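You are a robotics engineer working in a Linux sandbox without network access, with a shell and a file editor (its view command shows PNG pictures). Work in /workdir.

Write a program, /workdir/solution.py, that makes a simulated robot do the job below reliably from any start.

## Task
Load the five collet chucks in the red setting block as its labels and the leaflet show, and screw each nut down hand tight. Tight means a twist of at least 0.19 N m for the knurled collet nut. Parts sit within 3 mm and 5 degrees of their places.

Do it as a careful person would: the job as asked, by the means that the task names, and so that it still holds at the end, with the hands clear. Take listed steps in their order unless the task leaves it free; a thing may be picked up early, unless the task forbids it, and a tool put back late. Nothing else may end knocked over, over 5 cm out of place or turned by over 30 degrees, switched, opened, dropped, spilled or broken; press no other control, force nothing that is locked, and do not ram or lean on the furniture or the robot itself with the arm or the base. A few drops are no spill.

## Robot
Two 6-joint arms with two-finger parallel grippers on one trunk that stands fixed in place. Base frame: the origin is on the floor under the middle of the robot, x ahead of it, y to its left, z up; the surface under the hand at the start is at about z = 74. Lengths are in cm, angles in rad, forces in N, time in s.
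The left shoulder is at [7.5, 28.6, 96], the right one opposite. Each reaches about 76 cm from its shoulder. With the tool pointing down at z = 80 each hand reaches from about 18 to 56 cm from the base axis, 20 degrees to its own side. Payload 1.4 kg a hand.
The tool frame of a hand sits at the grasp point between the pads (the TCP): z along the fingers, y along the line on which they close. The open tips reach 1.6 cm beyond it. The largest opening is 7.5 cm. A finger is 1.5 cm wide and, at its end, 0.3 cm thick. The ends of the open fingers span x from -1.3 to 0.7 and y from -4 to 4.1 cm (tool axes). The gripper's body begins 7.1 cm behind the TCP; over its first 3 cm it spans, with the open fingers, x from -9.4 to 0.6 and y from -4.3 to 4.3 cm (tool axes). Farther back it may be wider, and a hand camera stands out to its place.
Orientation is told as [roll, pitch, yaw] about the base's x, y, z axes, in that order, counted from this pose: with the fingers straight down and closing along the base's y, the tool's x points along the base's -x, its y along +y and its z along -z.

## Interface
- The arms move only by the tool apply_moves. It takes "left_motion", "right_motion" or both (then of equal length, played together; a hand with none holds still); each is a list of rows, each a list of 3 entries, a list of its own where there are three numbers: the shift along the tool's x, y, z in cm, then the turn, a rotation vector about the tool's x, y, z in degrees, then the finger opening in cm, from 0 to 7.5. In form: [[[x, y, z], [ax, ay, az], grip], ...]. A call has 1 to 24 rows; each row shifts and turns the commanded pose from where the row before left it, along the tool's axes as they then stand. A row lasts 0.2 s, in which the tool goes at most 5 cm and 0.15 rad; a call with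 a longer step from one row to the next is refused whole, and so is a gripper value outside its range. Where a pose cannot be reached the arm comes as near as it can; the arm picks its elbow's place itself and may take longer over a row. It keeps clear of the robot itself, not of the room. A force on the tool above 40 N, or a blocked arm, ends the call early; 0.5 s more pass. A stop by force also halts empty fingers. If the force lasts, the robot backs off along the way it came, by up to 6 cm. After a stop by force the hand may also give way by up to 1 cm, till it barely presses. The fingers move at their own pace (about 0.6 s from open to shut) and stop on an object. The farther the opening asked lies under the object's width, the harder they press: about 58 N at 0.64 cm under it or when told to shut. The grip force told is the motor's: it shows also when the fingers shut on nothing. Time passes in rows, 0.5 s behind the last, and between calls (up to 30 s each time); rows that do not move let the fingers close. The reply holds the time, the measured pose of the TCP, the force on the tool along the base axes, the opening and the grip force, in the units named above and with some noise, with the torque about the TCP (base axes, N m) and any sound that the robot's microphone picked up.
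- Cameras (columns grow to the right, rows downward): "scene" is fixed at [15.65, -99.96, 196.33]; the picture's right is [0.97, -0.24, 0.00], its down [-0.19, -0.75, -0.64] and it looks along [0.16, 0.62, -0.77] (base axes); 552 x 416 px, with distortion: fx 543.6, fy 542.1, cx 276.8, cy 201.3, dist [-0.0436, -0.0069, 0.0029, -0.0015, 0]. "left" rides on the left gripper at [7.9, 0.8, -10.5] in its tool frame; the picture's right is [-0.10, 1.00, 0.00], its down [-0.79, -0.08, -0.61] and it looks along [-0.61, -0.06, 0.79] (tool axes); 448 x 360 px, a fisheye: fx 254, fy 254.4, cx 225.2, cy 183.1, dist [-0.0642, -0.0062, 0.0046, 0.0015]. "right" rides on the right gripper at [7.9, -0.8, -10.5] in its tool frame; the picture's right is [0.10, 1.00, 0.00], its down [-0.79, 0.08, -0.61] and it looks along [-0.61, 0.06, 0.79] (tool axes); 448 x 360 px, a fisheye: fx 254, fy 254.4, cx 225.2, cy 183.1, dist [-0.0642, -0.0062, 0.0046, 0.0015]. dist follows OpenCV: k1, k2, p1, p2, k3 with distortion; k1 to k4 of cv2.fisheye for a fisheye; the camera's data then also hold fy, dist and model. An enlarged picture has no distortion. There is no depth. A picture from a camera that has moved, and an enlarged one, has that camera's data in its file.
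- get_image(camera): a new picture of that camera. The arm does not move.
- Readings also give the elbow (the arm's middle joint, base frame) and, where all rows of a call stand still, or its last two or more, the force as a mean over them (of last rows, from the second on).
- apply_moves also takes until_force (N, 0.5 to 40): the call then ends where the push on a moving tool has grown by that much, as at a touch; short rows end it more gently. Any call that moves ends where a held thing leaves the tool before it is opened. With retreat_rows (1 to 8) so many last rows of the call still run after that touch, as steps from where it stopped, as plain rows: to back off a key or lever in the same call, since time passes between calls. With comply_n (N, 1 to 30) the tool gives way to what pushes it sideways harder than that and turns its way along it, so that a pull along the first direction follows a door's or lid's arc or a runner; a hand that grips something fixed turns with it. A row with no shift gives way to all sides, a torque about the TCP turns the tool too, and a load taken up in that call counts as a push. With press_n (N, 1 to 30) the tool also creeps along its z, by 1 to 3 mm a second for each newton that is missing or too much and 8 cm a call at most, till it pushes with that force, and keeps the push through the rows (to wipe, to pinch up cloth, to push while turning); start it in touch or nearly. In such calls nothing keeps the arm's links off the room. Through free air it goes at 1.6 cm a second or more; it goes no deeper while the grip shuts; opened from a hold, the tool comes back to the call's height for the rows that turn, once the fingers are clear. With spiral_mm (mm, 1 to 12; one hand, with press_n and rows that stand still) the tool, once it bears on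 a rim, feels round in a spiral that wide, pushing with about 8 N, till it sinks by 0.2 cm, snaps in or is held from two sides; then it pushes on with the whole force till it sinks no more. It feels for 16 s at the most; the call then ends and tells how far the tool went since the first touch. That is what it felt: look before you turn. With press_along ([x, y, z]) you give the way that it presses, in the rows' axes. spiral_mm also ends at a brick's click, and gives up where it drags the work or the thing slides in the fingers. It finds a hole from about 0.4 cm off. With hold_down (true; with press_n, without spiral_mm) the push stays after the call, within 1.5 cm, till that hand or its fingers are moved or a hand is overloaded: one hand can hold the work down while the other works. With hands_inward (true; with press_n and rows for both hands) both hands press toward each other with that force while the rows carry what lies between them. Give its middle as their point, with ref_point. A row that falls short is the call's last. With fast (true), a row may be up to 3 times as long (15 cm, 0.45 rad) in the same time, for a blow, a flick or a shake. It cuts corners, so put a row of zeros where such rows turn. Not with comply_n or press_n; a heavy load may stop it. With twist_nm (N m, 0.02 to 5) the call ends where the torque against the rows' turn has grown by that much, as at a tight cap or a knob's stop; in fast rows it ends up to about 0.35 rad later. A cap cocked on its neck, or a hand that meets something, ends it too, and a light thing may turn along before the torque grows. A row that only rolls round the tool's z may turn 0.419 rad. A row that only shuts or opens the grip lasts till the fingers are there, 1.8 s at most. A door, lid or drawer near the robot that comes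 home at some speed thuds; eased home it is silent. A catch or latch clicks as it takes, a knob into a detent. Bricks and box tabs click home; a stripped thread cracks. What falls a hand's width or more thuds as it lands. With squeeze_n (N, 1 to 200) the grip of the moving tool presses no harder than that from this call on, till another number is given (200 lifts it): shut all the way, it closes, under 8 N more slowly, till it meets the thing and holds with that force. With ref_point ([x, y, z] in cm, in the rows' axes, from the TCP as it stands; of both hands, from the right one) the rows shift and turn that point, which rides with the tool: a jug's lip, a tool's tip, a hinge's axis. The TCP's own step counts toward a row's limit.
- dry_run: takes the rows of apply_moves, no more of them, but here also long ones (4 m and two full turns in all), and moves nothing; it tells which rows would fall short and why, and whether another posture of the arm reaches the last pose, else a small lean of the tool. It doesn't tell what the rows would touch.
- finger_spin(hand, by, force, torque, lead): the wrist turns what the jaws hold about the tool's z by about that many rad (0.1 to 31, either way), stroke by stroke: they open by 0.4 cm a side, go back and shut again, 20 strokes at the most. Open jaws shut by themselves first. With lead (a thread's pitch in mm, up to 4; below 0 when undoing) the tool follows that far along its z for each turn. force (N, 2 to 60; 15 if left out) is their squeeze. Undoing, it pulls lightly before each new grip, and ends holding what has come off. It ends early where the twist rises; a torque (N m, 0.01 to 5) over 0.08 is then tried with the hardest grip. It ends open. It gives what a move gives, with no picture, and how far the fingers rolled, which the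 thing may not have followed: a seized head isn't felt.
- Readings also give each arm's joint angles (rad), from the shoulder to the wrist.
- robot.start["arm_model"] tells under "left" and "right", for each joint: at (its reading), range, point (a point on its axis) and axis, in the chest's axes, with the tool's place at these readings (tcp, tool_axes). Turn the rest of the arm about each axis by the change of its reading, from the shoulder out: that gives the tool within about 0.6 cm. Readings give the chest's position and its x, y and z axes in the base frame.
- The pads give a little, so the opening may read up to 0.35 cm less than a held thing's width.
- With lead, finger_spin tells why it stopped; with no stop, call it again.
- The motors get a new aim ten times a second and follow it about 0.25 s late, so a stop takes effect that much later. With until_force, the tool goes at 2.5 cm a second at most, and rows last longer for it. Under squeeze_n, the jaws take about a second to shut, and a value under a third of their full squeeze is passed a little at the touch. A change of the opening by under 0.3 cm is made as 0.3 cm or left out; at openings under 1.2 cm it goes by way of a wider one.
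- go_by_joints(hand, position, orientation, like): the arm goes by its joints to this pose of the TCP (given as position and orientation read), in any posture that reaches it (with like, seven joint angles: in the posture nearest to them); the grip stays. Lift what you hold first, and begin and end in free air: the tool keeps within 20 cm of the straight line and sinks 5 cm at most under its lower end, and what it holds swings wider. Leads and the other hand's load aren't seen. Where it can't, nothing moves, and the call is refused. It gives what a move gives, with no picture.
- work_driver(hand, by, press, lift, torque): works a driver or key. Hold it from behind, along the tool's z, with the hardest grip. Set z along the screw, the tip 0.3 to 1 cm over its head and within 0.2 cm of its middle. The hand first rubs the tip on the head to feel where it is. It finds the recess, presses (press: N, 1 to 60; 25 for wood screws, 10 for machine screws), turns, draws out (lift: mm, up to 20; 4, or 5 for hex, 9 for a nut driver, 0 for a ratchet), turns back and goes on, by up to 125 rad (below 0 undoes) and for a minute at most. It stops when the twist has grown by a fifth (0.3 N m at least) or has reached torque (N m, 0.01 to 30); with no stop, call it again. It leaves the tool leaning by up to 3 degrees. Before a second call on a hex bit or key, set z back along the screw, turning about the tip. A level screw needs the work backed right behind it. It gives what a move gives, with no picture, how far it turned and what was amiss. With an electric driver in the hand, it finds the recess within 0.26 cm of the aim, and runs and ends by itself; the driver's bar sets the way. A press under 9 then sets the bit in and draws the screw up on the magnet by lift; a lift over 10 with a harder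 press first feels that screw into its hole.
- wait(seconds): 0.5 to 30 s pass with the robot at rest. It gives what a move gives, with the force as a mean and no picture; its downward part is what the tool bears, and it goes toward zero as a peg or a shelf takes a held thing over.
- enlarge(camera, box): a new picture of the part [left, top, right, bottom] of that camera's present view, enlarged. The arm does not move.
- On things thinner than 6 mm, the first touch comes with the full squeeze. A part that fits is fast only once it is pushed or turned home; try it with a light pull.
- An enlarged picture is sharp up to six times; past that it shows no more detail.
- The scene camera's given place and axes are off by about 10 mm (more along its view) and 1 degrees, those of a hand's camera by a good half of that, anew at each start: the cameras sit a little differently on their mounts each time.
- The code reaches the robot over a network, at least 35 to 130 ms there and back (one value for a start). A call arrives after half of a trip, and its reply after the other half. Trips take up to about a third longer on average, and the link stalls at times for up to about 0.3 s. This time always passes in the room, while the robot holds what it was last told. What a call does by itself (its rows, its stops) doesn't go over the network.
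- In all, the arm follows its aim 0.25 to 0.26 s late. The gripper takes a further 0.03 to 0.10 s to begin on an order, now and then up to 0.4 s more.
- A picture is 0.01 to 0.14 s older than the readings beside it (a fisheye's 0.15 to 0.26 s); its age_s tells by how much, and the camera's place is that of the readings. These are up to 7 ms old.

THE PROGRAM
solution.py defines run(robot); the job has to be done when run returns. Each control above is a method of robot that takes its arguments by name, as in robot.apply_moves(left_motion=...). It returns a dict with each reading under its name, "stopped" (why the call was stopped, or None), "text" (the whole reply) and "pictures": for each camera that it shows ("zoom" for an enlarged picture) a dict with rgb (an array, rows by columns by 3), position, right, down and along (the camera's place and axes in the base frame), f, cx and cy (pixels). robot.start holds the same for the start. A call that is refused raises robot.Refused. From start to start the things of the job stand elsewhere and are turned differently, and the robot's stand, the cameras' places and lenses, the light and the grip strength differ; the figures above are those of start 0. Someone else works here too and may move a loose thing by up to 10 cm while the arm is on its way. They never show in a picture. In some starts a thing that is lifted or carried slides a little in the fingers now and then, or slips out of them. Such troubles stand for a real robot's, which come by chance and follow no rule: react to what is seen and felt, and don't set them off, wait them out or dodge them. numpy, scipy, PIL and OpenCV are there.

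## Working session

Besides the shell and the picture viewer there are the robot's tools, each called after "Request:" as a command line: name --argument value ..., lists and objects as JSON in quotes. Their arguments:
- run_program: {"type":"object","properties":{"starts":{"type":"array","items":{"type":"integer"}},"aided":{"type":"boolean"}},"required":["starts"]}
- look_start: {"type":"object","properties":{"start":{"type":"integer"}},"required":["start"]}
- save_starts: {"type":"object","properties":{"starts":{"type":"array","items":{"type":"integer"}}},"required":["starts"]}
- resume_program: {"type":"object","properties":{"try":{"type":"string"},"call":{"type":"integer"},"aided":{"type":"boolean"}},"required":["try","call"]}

Start 0 reads:
clock: 0.0
left_position: [26.34, 7.49, 99.32]
left_orientation: [-0.001, -0.005, -0.002]
left_ft_force: [0.0, 0.0, 0.5]
left_torque: [-0.01, -0.01, 0.03]
left_width: 7.5
left_grasp_force: 0.0
left_joint angles: [0.74, 0.239, 0.0, 1.504, 1.395, 1.574, 0.738]
left_elbow: [12.11, 24.51, 121.7]
right_position: [23.15, -49.37, 99.16]
right_orientation: [-0.014, 0.002, -0.002]
right_ft_force: [0.4, 0.6, 1.1]
right_torque: [0.03, -0.01, 0.02]
right_width: 7.5
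right_grasp_force: 0.0
right_joint angles: [-0.726, 0.061, 0.0, 1.717, 1.356, 1.583, -0.724]
right_elbow: [8.69, -32.4, 122.4]
chest position: [0.0, -0.01, 95.99]
chest axes: [[1.0, 0.0004, 0.0], [-0.0004, 1.0, 0.0], [0.0, 0.0, 1.0]]
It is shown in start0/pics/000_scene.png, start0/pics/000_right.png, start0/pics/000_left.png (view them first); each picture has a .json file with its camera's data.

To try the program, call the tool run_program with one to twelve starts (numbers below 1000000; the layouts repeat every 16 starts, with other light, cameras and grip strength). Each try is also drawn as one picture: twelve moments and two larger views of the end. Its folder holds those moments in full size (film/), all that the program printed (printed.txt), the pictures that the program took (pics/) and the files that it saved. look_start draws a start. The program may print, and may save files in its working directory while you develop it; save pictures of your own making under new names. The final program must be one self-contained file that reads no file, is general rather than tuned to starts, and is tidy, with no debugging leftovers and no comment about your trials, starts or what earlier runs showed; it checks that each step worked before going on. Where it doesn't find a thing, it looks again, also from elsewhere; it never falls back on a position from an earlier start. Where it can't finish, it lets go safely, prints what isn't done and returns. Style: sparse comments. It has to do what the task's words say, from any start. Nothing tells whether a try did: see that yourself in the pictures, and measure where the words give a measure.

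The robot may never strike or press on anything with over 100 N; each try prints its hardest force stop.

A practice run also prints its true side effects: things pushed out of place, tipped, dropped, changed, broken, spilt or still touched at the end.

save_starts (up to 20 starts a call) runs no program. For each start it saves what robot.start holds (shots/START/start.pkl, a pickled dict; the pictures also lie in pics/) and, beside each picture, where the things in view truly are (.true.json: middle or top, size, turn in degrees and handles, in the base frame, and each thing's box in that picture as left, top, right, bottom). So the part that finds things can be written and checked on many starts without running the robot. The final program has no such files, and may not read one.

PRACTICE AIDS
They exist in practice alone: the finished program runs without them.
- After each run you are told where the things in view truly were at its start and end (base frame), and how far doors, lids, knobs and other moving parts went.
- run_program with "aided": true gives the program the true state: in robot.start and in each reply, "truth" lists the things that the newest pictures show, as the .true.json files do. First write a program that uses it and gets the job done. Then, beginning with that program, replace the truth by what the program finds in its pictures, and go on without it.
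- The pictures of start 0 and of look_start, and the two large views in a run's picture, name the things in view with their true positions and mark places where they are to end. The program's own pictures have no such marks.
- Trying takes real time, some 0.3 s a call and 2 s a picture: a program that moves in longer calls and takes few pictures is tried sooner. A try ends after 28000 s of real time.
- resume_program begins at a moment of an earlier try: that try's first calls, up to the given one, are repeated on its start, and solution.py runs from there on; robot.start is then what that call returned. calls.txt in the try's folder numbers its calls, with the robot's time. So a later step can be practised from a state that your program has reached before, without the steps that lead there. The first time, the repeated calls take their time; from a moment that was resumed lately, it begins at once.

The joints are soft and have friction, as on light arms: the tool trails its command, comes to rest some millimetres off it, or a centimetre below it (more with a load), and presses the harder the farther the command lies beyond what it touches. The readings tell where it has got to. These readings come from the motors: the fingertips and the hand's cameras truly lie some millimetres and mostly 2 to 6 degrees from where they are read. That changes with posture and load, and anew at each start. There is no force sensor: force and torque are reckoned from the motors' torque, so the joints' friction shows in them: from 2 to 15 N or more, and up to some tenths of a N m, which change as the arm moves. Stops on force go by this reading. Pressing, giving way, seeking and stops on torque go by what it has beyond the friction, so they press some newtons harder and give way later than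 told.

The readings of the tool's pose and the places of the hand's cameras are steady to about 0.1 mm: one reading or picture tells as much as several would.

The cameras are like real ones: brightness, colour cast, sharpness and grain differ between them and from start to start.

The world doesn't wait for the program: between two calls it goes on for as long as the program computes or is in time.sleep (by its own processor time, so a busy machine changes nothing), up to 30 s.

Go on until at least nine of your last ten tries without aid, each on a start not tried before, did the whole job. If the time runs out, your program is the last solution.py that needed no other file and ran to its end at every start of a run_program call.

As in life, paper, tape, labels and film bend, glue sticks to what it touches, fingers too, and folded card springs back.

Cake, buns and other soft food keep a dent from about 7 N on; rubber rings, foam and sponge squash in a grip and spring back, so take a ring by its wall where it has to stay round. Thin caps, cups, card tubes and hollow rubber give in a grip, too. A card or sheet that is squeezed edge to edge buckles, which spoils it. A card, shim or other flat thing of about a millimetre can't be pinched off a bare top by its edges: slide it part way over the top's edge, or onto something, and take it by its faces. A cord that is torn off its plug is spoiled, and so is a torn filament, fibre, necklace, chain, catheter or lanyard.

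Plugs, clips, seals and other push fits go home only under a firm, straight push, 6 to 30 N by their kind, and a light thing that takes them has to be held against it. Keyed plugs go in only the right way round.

```bash
cd /workdir; ls -laR . | head -50; for f in start0/pics/*.json; do echo $f; cat $f; echo; done; nproc; free -g; python3 --version
```

```text
.:
total 16
drwxr-xr-x  4 agent agent 4096 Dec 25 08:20 .
drwxr-xr-x 22 root  root  4096 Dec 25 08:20 ..
drwxr-xr-x  2 agent agent 4096 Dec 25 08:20 pics
drwxr-xr-x  3 agent agent 4096 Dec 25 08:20 start0

./pics:
total 8
drwxr-xr-x 2 agent agent 4096 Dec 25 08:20 .
drwxr-xr-x 4 agent agent 4096 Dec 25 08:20 ..

./start0:
total 12
drwxr-xr-x 3 agent agent 4096 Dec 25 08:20 .
drwxr-xr-x 4 agent agent 4096 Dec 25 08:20 ..
drwxr-xr-x 2 agent agent 4096 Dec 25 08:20 pics

./start0/pics:
total 884
drwxr-xr-x 2 agent agent   4096 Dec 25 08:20 .
drwxr-xr-x 3 agent agent   4096 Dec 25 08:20 ..
-rw-r--r-- 1 agent agent    269 Jan  1  1970 000_left.json
-rw-r--r-- 1 agent agent 275882 Jan  1  1970 000_left.png
-rw-r--r-- 1 agent agent    275 Jan  1  1970 000_right.json
-rw-r--r-- 1 agent agent 236357 Jan  1  1970 000_right.png
-rw-r--r-- 1 agent agent    275 Jan  1  1970 000_scene.json
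-rw-r--r-- 1 agent agent 364653 Jan  1  1970 000_scene.png
start0/pics/000_left.json
{"position": [18.39, 8.24, 109.79], "right": [0.1003, 0.995, 0.0022], "down": [0.784, -0.0804, 0.6156], "along": [0.6126, -0.06, -0.7881], "f": 254.0, "cx": 225.2, "cy": 183.1, "fy": 254.4, "dist": [-0.0642, -0.0062, 0.0046, 0.0015], "model": "fisheye", "age_s": 0.192}
start0/pics/000_right.json
{"position": [15.21, -50.03, 109.59], "right": [-0.0948, 0.9954, -0.0125], "down": [0.7887, 0.0828, 0.6092], "along": [0.6073, 0.0479, -0.7929], "f": 254.0, "cx": 225.2, "cy": 183.1, "fy": 254.4, "dist": [-0.0642, -0.0062, 0.0046, 0.0015], "model": "fisheye", "age_s": 0.228}
start0/pics/000_scene.json
{"position": [15.65, -99.96, 196.33], "right": [0.97, -0.2433, 0.0], "down": [-0.1874, -0.7472, -0.6376], "along": [0.1551, 0.6185, -0.7703], "f": 543.6, "cx": 276.8, "cy": 201.3, "fy": 542.1, "dist": [-0.0436, -0.0069, 0.0029, -0.0015, 0], "model": "radial", "age_s": 0.118}
2
               total        used        free      shared  buff/cache   available
Mem:               3           0           3           0           0           3
Swap:              0           0           0
Python 3.13.15
```

View /workdir/start0/pics/000_scene.png

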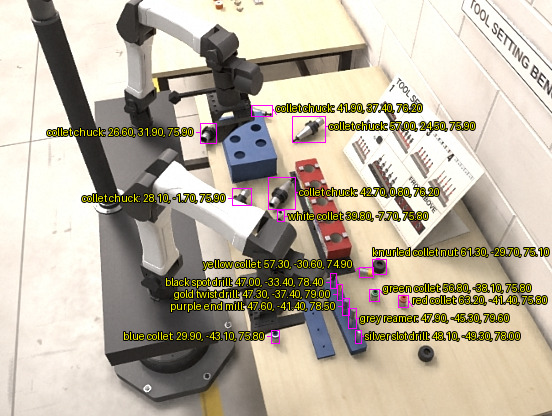

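View /workdir/start0/pics/000_right.png

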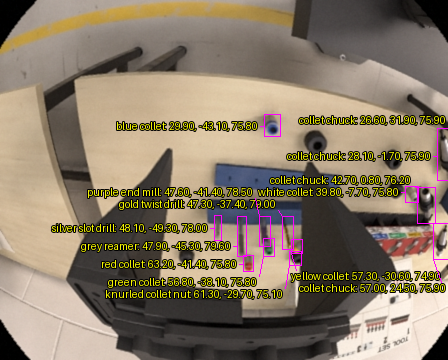

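View /workdir/start0/pics/000_left.png

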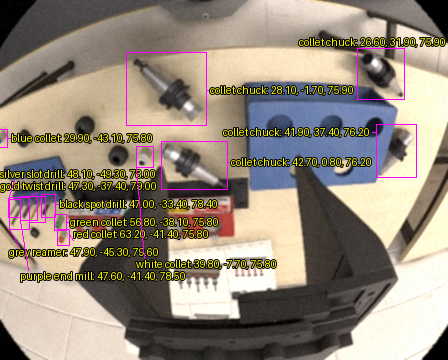

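Request:
save_starts --starts '[0,1,2,3,4,5,6,7,8,9,10,11,12,13,14,15]'

```text
shots/0: start.pkl, pics/000_scene.true.json, pics/000_right.true.json, pics/000_left.true.json
shots/1: start.pkl, pics/000_scene.true.json, pics/000_right.true.json, pics/000_left.true.json
shots/2: start.pkl, pics/000_scene.true.json, pics/000_right.true.json, pics/000_left.true.json
shots/3: start.pkl, pics/000_scene.true.json, pics/000_right.true.json, pics/000_left.true.json
shots/4: start.pkl, pics/000_scene.true.json, pics/000_right.true.json, pics/000_left.true.json
shots/5: start.pkl, pics/000_scene.true.json, pics/000_right.true.json, pics/000_left.true.json
shots/6: start.pkl, pics/000_scene.true.json, pics/000_right.true.json, pics/000_left.true.json
shots/7: start.pkl, pics/000_scene.true.json, pics/000_right.true.json, pics/000_left.true.json
shots/8: start.pkl, pics/000_scene.true.json, pics/000_right.true.json, pics/000_left.true.json
shots/9: start.pkl, pics/000_scene.true.json, pics/000_right.true.json, pics/000_left.true.json
shots/10: start.pkl, pics/000_scene.true.json, pics/000_right.true.json, pics/000_left.true.json
shots/11: start.pkl, pics/000_scene.true.json, pics/000_right.true.json, pics/000_left.true.json
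shots/12: start.pkl, pics/000_scene.true.json, pics/000_right.true.json, pics/000_left.true.json
shots/13: start.pkl, pics/000_scene.true.json, pics/000_right.true.json, pics/000_left.true.json
shots/14: start.pkl, pics/000_scene.true.json, pics/000_right.true.json, pics/000_left.true.json
shots/15: start.pkl, pics/000_scene.true.json, pics/000_right.true.json, pics/000_left.true.json
```

```bash
cd /workdir; ls -R shots/0; cat shots/0/pics/000_scene.true.json; echo; python3 -c "
import pickle
d=pickle.load(open('shots/0/start.pkl','rb'))
for k,v in d.items():
    if k=='pictures':
        for c,p in v.items():
            print(c,{a:(b if a!='rgb' else b.shape) for a,b in p.items()})
    else: print(k,':',v)
"; pip list 2>/dev/null
```

```text
shots/0:
pics
start.pkl

shots/0/pics:
000_left.json
000_left.png
000_left.true.json
000_right.json
000_right.png
000_right.true.json
000_scene.json
000_scene.png
000_scene.true.json
{"time_s": 0.0, "things": [{"name": "collet chuck", "centre": [26.6, 31.9, 75.9], "size": [4.6, 4.3, 12.5], "yaw": -30.0, "tilt": 77, "foot_top_z": [72.4, 79.5], "box": [200, 123, 216, 143]}, {"name": "red collet", "centre": [63.2, -41.4, 75.8], "size": [1.9, 1.9, 3.6], "yaw": 23.0, "tilt": 0, "foot_top_z": [74.0, 77.6], "box": [398, 295, 408, 307]}, {"name": "gold twist drill", "centre": [47.3, -37.4, 79.0], "size": [0.6, 0.6, 9.3], "yaw": -86.0, "tilt": 0, "foot_top_z": [74.4, 83.7], "box": [337, 284, 342, 300]}, {"name": "collet chuck", "centre": [41.9, 37.4, 76.2], "size": [4.6, 4.3, 12.5], "yaw": -117.0, "tilt": 90, "foot_top_z": [74.0, 78.3], "box": [251, 105, 272, 116]}, {"name": "yellow collet", "centre": [57.3, -30.6, 74.9], "size": [1.9, 1.9, 3.6], "yaw": 61.0, "tilt": 90, "foot_top_z": [73.6, 76.3], "box": [359, 267, 373, 277]}, {"name":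 "silver slot drill", "centre": [48.1, -49.3, 78.0], "size": [0.8, 0.8, 7.2], "yaw": -86.0, "tilt": 0, "foot_top_z": [74.4, 81.6], "box": [355, 330, 361, 343]}, {"name": "collet chuck", "centre": [42.7, 0.8, 76.2], "size": [4.6, 4.3, 12.5], "yaw": -44.0, "tilt": 90, "foot_top_z": [74.0, 78.3], "box": [268, 177, 295, 209]}, {"name": "green collet", "centre": [56.8, -38.1, 75.8], "size": [1.9, 1.9, 3.6], "yaw": -51.0, "tilt": 0, "foot_top_z": [74.0, 77.6], "box": [369, 289, 379, 301]}, {"name": "grey reamer", "centre": [47.9, -45.3, 79.6], "size": [0.9, 0.9, 10.5], "yaw": -86.0, "tilt": 0, "foot_top_z": [74.4, 84.9], "box": [348, 308, 356, 328]}, {"name": "collet chuck", "centre": [28.1, -1.7, 75.9], "size": [4.6, 4.3, 12.5], "yaw": 134.0, "tilt": 77, "foot_top_z": [72.4, 79.5], "box": [232, 188, 251, 205]}, {"name": "blue collet", "centre": [29.9, -43.1, 75.8], "size": [1.9, 1.9, 3.6], "yaw": -128.0, "tilt": 0, "foot_top_z": [74.0, 77.6], "box": [271, 330, 279, 343]}, {"name": "black spot drill", "centre": [47.0, -33.4, 78.4], "size": [1.0, 1.0, 8.0], "yaw": -86.0, "tilt": 0, "foot_top_z": [74.4, 82.4], "box": [330, 273, 336, 288]}, {"name": "collet chuck", "centre": [57.0, 24.5, 75.9], "size": [4.6, 4.3, 12.5], "yaw": 113.0, "tilt": 77, "foot_top_z": [72.4, 79.5], "box": [292, 116, 325, 142]}, {"name": "white collet", "centre": [39.8, -7.7, 75.8], "size": [1.9, 1.9, 3.6], "yaw": -10.0, "tilt": 0, "foot_top_z": [74.0, 77.6], "box": [277, 210, 284, 221]}, {"name": "purple end mill", "centre": [47.6, -41.4, 78.5], "size": [1.2, 1.2, 8.3], "yaw": -86.0, "tilt": 0, "foot_top_z": [74.4, 82.7], "box": [342, 298, 349, 315]}, {"name": "knurled collet nut", "centre": [61.3, -29.7, 75.1], "size": [3.5, 3.5, 2.2], "yaw": -138.0, "tilt": 0, "foot_top_z": [74.0, 76.2], "box": [372, 259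, 386, 274]}]}
stopped : None
text : clock: 0.0
left_position: [26.34, 7.49, 99.32]
left_orientation: [-0.001, -0.005, -0.002]
left_ft_force: [0.0, 0.0, 0.5]
left_torque: [-0.01, -0.01, 0.03]
left_width: 7.5
left_grasp_force: 0.0
left_joint angles: [0.74, 0.239, 0.0, 1.504, 1.395, 1.574, 0.738]
left_elbow: [12.11, 24.51, 121.7]
right_position: [23.15, -49.37, 99.16]
right_orientation: [-0.014, 0.002, -0.002]
right_ft_force: [0.4, 0.6, 1.1]
right_torque: [0.03, -0.01, 0.02]
right_width: 7.5
right_grasp_force: 0.0
right_joint angles: [-0.726, 0.061, 0.0, 1.717, 1.356, 1.583, -0.724]
right_elbow: [8.69, -32.4, 122.4]
chest position: [0.0, -0.01, 95.99]
chest axes: [[1.0, 0.0004, 0.0], [-0.0004, 1.0, 0.0], [0.0, 0.0, 1.0]]
clock : 0.0
left_position : [26.34, 7.49, 99.32]
left_orientation : [-0.001, -0.005, -0.002]
left_ft_force : [0.0, 0.0, 0.5]
left_torque : [-0.01, -0.01, 0.03]
left_width : 7.5
left_grasp_force : 0.0
left_joint angles : [0.74, 0.239, 0.0, 1.504, 1.395, 1.574, 0.738]
left_elbow : [12.11, 24.51, 121.7]
right_position : [23.15, -49.37, 99.16]
right_orientation : [-0.014, 0.002, -0.002]
right_ft_force : [0.4, 0.6, 1.1]
right_torque : [0.03, -0.01, 0.02]
right_width : 7.5
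right_grasp_force : 0.0
right_joint angles : [-0.726, 0.061, 0.0, 1.717, 1.356, 1.583, -0.724]
right_elbow : [8.69, -32.4, 122.4]
chest position : [0.0, -0.01, 95.99]
chest axes : [[1.0, 0.0004, 0.0], [-0.0004, 1.0, 0.0], [0.0, 0.0, 1.0]]
scene {'position': array([ 15.65, -99.96, 196.33]), 'right': array([ 0.97  , -0.2433,  0.    ]), 'down': array([-0.1874, -0.7472, -0.6376]), 'along': array([ 0.1551,  0.6185, -0.7703]), 'f': 543.6, 'cx': 276.8, 'cy': 201.3, 'fy': 542.1, 'dist': array([-0.0436, -0.0069,  0.0029, -0.0015,  0.    ]), 'model': 'radial', 'age_s': 0.118, 'rgb': (416, 552, 3)}
right {'position': array([ 15.21, -50.03, 109.59]), 'right': array([-0.0948,  0.9954, -0.0125]), 'down': array([0.7887, 0.0828, 0.6092]), 'along': array([ 0.6073,  0.0479, -0.7929]), 'f': 254.0, 'cx': 225.2, 'cy': 183.1, 'fy': 254.4, 'dist': array([-0.0642, -0.0062,  0.0046,  0.0015]), 'model': 'fisheye', 'age_s': 0.228, 'rgb': (360, 448, 3)}
left {'position': array([ 18.39,   8.24, 109.79]), 'right': array([0.1003, 0.995 , 0.0022]), 'down': array([ 0.784 , -0.0804,  0.6156]), 'along': array([ 0.6126, -0.06  , -0.7881]), 'f': 254.0, 'cx': 225.2, 'cy': 183.1, 'fy': 254.4, 'dist': array([-0.0642, -0.0062,  0.0046,  0.0015]), 'model': 'fisheye', 'age_s': 0.192, 'rgb': (360, 448, 3)}
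arm_model : {'left': {'at': [0.74054, 0.23824, 0.0, 1.505, 1.39522, 1.57446, 0.73827], 'range': [[-2.58309, 3.01942], [-1.53589, 2.05949], [0.0, 0.0], [0.03491, 3.05433], [-1.53589, 1.53589], [0.03491, 3.10669], [-2.05949, 2.05949]], 'point': [[6.0, 30.0, -4.09], [7.47, 28.65, 0.0], [7.47, 28.65, 0.0], [12.07, 24.45, 25.65], [30.65, 7.47, 27.36], [33.58, 4.79, 19.97], [30.69, 7.46, 16.43]], 'axis': [[0.0, 0.0, -1.0], [0.6746, 0.7381, 0.0], [0.0, 0.0, 0.0], [0.6746, 0.7381, 0.0], [0.6746, 0.7381, 0.0], [0.7381, -0.6746, 0.0031], [-0.0048, -0.0007, 1.0]], 'slides': [False, False, False, False, False, False, False], 'tcp': [26.35, 7.47, 3.31], 'tool_axes': [[-1.0, 0.0022, -0.0048], [0.0022, 1.0, 0.0007], [0.0048, 0.0007, -1.0]]}, 'right': {'at': [-0.72641, 0.06074, 0.0, 1.71775, 1.35577, 1.58249, -0.72449], 'range': [[-2.58309, 3.01942], [-1.53589, 2.05949], [0.0, 0.0], [0.03491, 3.05433], [-1.53589, 1.53589], [0.03491, 3.10669], [-2.05949, 2.05949]], 'point': [[6.0, -30.0, -4.09], [7.5, -31.33, 0.0], [7.5, -31.33, 0.0], [8.69, -32.39, 26.35], [27.54, -49.14, 27.17], [30.53, -51.8, 19.8], [27.57, -49.22, 16.24]], 'axis': [[0.0, 0.0, 1.0], [0.6642, 0.7475, 0.0], [0.0, 0.0, 0.0], [0.6642, 0.7475, 0.0], [0.6642, 0.7475, 0.0], [-0.7475, 0.6642, -0.0074], [-0.0022, -0.0136, -0.9999]], 'slides': [False, False, False, False, False, False, False], 'tcp': [23.14, -49.39, 3.16], 'tool_axes': [[-1.0, 0.0021, 0.0022], [0.0021, 0.9999, -0.0136], [-0.0022, -0.0136, -0.9999]]}}
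```

```bash
cd /workdir; cat > solution.py <<'EOF'
import numpy as np
from PIL import Image
def run(robot):
    print([m for m in dir(robot) if not m.startswith('_')])
    boxes={'leaf':[340,70,490,250],'leafa':[370,70,462,140],'leafb':[380,110,472,180],'leafc':[340,130,432,200],'leafd':[390,170,482,240],'block':[275,150,375,260],'tools':[290,250,420,370],'rack':[195,95,335,200],'mid':[220,165,312,235]}
    for n,b in boxes.items():
        r=robot.enlarge(camera='scene',box=b)
        p=r['pictures']['zoom']
        print(n,{a:(v if a!='rgb' else v.shape) for a,v in p.items()})
        print(r['text'])
        Image.fromarray(p['rgb']).save('z_%s.png'%n)
    print(r.keys())
    print(robot.start.get('truth'))
EOF
python3 - <<'EOF'
from PIL import Image
W=552;H=416
for k in range(4):
    im=Image.new('RGB',(W*2,H*2))
    for i in range(4):
        im.paste(Image.open(f'/workdir/shots/{k*4+i}/pics/000_scene.png'),((i%2)*W,(i//2)*H))
    im.save(f'/tmp/sc{k}.png')
EOF
```

```text
(no output)
```

Request:
run_program --starts '[0]' --aided true

```text
start 0: the program ran to its end; ended at 2 s after 9 calls; force stops 0; side effects: none; picture: runs/002_start0/film.png
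truly, at the start (base frame, cm): collet chuck middle [26.6, 31.9, 75.9], turned -30.0 degrees; red collet middle [63.2, -41.4, 75.8], turned 23.0 degrees; gold twist drill middle [47.3, -37.4, 79.0], turned -86.0 degrees; collet chuck middle [41.9, 37.4, 76.2], turned -117.0 degrees; yellow collet middle [57.3, -30.6, 74.9], turned 61.0 degrees; silver slot drill middle [48.1, -49.3, 78.0], turned -86.0 degrees; collet chuck middle [42.7, 0.8, 76.2], turned -44.0 degrees; green collet middle [56.8, -38.1, 75.8], turned -51.0 degrees; grey reamer middle [47.9, -45.3, 79.6], turned -86.0 degrees; collet chuck middle [28.1, -1.7, 75.9], turned 134.0 degrees; blue collet middle [29.9, -43.1, 75.8], turned -128.0 degrees; black spot drill middle [47.0, -33.4, 78.4], turned -86.0 degrees; collet chuck middle [57.0, 24.5, 75.9], turned 113.0 degrees; white collet middle [39.8, -7.7, 75.8], turned -10.0 degrees; purple end mill middle [47.6, -41.4, 78.5], turned -86.0 degrees; knurled collet nut middle [61.3, -29.7, 75.1], turned -138.0 degrees
truly, at the end (base frame, cm): collet chuck middle [26.6, 31.9, 75.9], turned -30.0 degrees; red collet middle [63.2, -41.4, 75.8], turned 23.0 degrees; gold twist drill middle [47.3, -37.4, 79.0], turned -86.0 degrees; collet chuck middle [41.9, 37.4, 76.2], turned -117.0 degrees; yellow collet middle [57.3, -30.6, 74.9], turned 61.0 degrees; silver slot drill middle [48.1, -49.3, 78.0], turned -86.0 degrees; collet chuck middle [42.7, 0.8, 76.2], turned -44.0 degrees; green collet middle [56.8, -38.1, 75.8], turned -51.0 degrees; grey reamer middle [47.9, -45.3, 79.6], turned -86.0 degrees; collet chuck middle [28.1, -1.7, 75.9], turned 134.0 degrees; blue collet middle [29.9, -43.1, 75.8], turned -128.0 degrees; black spot drill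 middle [47.0, -33.4, 78.4], turned -86.0 degrees; collet chuck middle [57.0, 24.5, 75.9], turned 113.0 degrees; white collet middle [39.8, -7.7, 75.8], turned -10.0 degrees; purple end mill middle [47.6, -41.4, 78.5], turned -86.0 degrees; knurled collet nut middle [61.3, -29.7, 75.1], turned -138.0 degrees
 'down': array([-0.1874, -0.7472, -0.6376]), 'along': array([ 0.1551,  0.6185, -0.7703]), 'f': 3227.1, 'cx': 340.1, 'cy': 216.5, 'age_s': 0.101, 'rgb': (417, 552, 3)}
5.94 times; it has an f, cx and cy of its own
dict_keys(['stopped', 'text', '5.94 times; it has an f, cx and cy of its own', 'truth', 'pictures'])
[{'name': 'collet chuck', 'centre': [26.6, 31.9, 75.9], 'size': [4.6, 4.3, 12.5], 'yaw': -30.0, 'tilt': 77, 'foot_top_z': [72.4, 79.5]}, {'name': 'red collet', 'centre': [63.2, -41.4, 75.8], 'size': [1.9, 1.9, 3.6], 'yaw': 23.0, 'tilt': 0, 'foot_top_z': [74.0, 77.6]}, {'name': 'gold twist drill', 'centre': [47.3, -37.4, 79.0], 'size': [0.6, 0.6, 9.3], 'yaw': -86.0, 'tilt': 0, 'foot_top_z': [74.4, 83.7]}, {'name': 'collet chuck', 'centre': [41.9, 37.4, 76.2], 'size': [4.6, 4.3, 12.5], 'yaw': -117.0, 'tilt': 90, 'foot_top_z': [74.0, 78.3]}, {'name': 'yellow collet', 'centre': [57.3, -30.6, 74.9], 'size': [1.9, 1.9, 3.6], 'yaw': 61.0, 'tilt': 90, 'foot_top_z': [73.6, 76.3]}, {'name': 'silver slot drill', 'centre': [48.1, -49.3, 78.0], 'size': [0.8, 0.8, 7.2], 'yaw': -86.0, 'tilt': 0, 'foot_top_z': [74.4, 81.6]}, {'name': 'collet chuck', 'centre': [42.7, 0.8, 76.2], 'size': [4.6, 4.3, 12.5], 'yaw': -44.0, 'tilt': 90, 'foot_top_z': [74.0, 78.3]}, {'name': 'green collet', 'centre': [56.8, -38.1, 75.8], 'size': [1.9, 1.9, 3.6], 'yaw': -51.0, 'tilt': 0, 'foot_top_z': [74.0, 77.6]}, {'name': 'grey reamer', 'centre': [47.9, -45.3, 79.6], 'size': [0.9, 0.9, 10.5], 'yaw':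 -86.0, 'tilt': 0, 'foot_top_z': [74.4, 84.9]}, {'name': 'collet chuck', 'centre': [28.1, -1.7, 75.9], 'size': [4.6, 4.3, 12.5], 'yaw': 134.0, 'tilt': 77, 'foot_top_z': [72.4, 79.5]}, {'name': 'blue collet', 'centre': [29.9, -43.1, 75.8], 'size': [1.9, 1.9, 3.6], 'yaw': -128.0, 'tilt': 0, 'foot_top_z': [74.0, 77.6]}, {'name': 'black spot drill', 'centre': [47.0, -33.4, 78.4], 'size': [1.0, 1.0, 8.0], 'yaw': -86.0, 'tilt': 0, 'foot_top_z': [74.4, 82.4]}, {'name': 'collet chuck', 'centre': [57.0, 24.5, 75.9], 'size': [4.6, 4.3, 12.5], 'yaw': 113.0, 'tilt': 77, 'foot_top_z': [72.4, 79.5]}, {'name': 'white collet', 'centre': [39.8, -7.7, 75.8], 'size': [1.9, 1.9, 3.6], 'yaw': -10.0, 'tilt': 0, 'foot_top_z': [74.0, 77.6]}, {'name': 'purple end mill', 'centre': [47.6, -41.4, 78.5], 'size': [1.2, 1.2, 8.3], 'yaw': -86.0, 'tilt': 0, 'foot_top_z': [74.4, 82.7]}, {'name': 'knurled collet nut', 'centre': [61.3, -29.7, 75.1], 'size': [3.5, 3.5, 2.2], 'yaw': -138.0, 'tilt': 0, 'foot_top_z': [74.0, 76.2]}]
```

```bash
cd /workdir; ls -R runs/002_start0; head -c 1500 runs/002_start0/printed.txt
```

```text
runs/002_start0:
calls.txt
film
film.png
pics
printed.txt
solution.py
z_block.png
z_leaf.png
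z_leafa.png
z_leafb.png
z_leafc.png
z_leafd.png
z_mid.png
z_rack.png
z_tools.png

runs/002_start0/film:
00_0s.png
01_0s.png
02_0s.png
03_0s.png
04_0s.png
05_0s.png
06_2s.png
07_2s.png
08_2s.png
09_2s.png
10_2s.png
11_2s.png

runs/002_start0/pics:
000_left.json
000_left.png
000_right.json
000_right.png
000_scene.json
000_scene.png
001_zoom.json
001_zoom.png
002_zoom.json
002_zoom.png
003_zoom.json
003_zoom.png
004_zoom.json
004_zoom.png
005_zoom.json
005_zoom.png
006_zoom.json
006_zoom.png
007_zoom.json
007_zoom.png
008_zoom.json
008_zoom.png
009_zoom.json
009_zoom.png
['Refused', 'start']
leaf {'position': array([ 15.65, -99.96, 196.33]), 'right': array([ 0.97  , -0.2433,  0.    ]), 'down': array([-0.1874, -0.7472, -0.6376]), 'along': array([ 0.1551,  0.6185, -0.7703]), 'f': 1241.3, 'cx': -43.0, 'cy': 305.3, 'age_s': 0.108, 'rgb': (417, 552, 3)}
2.28 times; it has an f, cx and cy of its own
leafa {'position': array([ 15.65, -99.96, 196.33]), 'right': array([ 0.97  , -0.2433,  0.    ]), 'down': array([-0.1874, -0.7472, -0.6376]), 'along': array([ 0.1551,  0.6185, -0.7703]), 'f': 3166.2, 'cx': -542.1, 'cy': 776.8, 'age_s': 0.105, 'rgb': (417, 552, 3)}
5.82 times; it has an f, cx and cy of its own
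leafb {'position': array([ 15.65, -99.96, 196.33]), 'right': array([ 0.97  , -0.2433,  0.    ]), 'down': array([-0.1874, -0.7472, -0.6376]), 'along': array([ 0.1551,  0.6185, -0.7703]), 'f': 3185.0, 'cx': -604.8, 'cy': 542.8, 'age_s': 0.113, 'rgb': (417, 552, 3)}
5.86 times; it has an f, cx and cy of its own
leafc {'position': array([ 15.65, -99.96, 196.33]), 'right': array([ 0.97  , -0.2433,  0.    ]), 'down': array([-0.1874, -0.7472, -0.6376]), 'along': array([ 0.1551,  0.6185, -0.7703]), 'f': 3204.0, 'cx': -371.1, 'cy': 425.1, 'age_s': 0.12, 'rgb': (417, 552, 3)}
5.89 times; it has an f, cx and cy of its own
leafd {'position': array([ 15.65, -99.96, 196.33]), 'right': array([ 0.97  , -0.2433,  0.    ]), 'down': array([-0.1874, -0.7472, -0.6376]), 'along': array([ 0.1551,  0.6185, -0.7703]), 'f': 3207.9, 'cx': -670.0, 'cy': 187.8, 'age_s': 0.094, 
```

View /workdir/runs/002_start0/film.png

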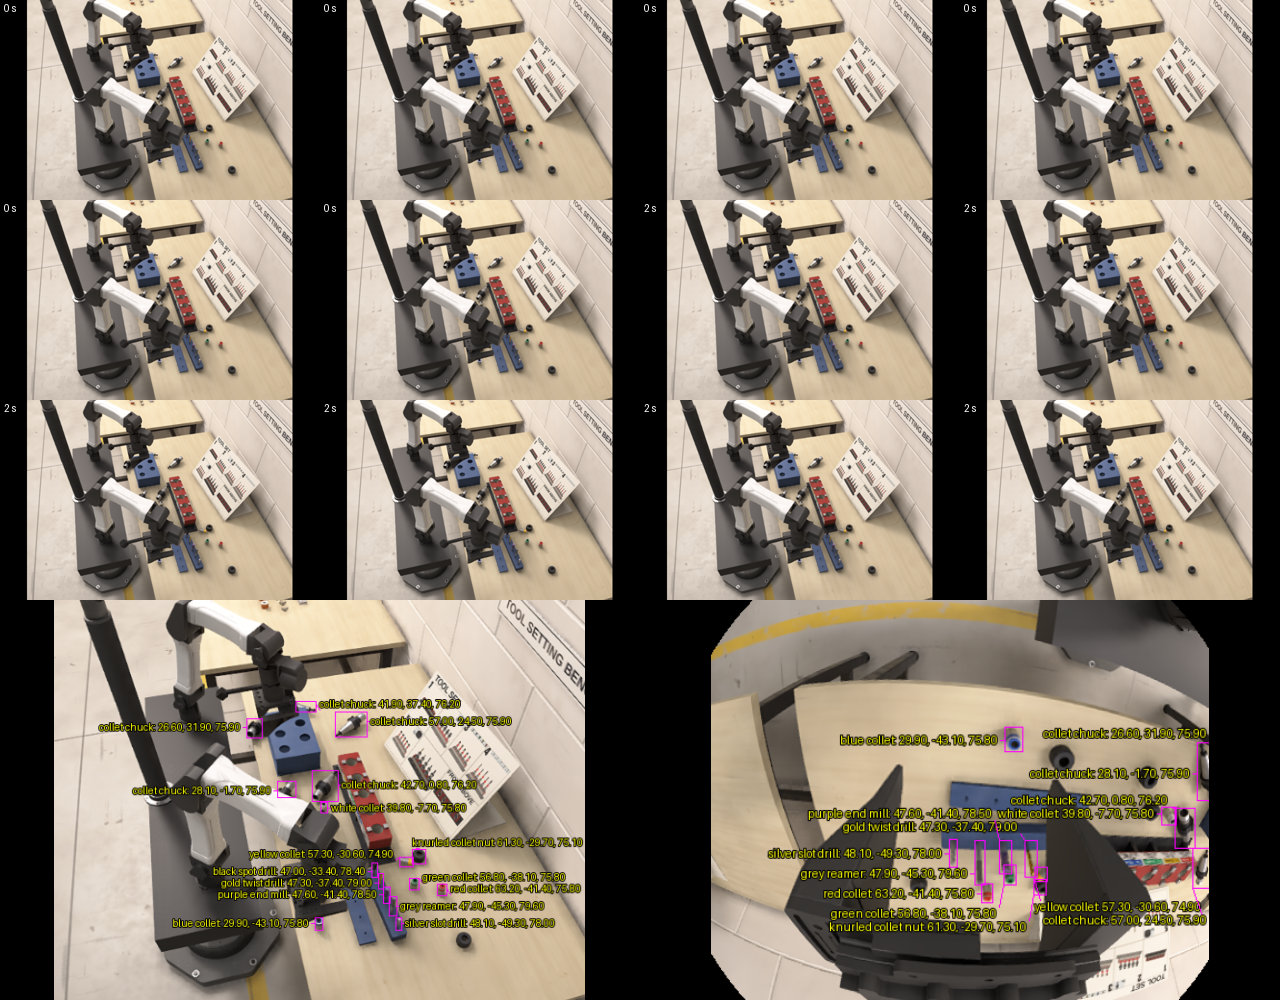

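```bash
cd /workdir; cat > /tmp/mont.py <<'EOF'
import sys
from PIL import Image
def mont(files,out,cols=2,scale=1.0):
    ims=[Image.open(f).convert('RGB') for f in files]
    ims=[i.resize((int(i.width*scale),int(i.height*scale)),Image.LANCZOS) for i in ims]
    W=max(i.width for i in ims);H=max(i.height for i in ims)
    rows=(len(ims)+cols-1)//cols
    m=Image.new('RGB',(W*cols,H*rows))
    for k,i in enumerate(ims): m.paste(i,((k%cols)*W,(k//cols)*H))
    m.save(out)
if __name__=='__main__':
    mont(sys.argv[4:],sys.argv[1],int(sys.argv[2]),float(sys.argv[3]))
EOF
mkdir -p tools; cp /tmp/mont.py tools/; R=runs/002_start0; python3 tools/mont.py /tmp/a.png 2 1.2 $R/z_leaf.png $R/z_leafb.png $R/z_leafc.png $R/z_leafd.png;  python3 tools/mont.py /tmp/b.png 2 1.2 $R/z_block.png $R/z_tools.png $R/z_rack.png $R/z_mid.png
```

```text
(no output)
```

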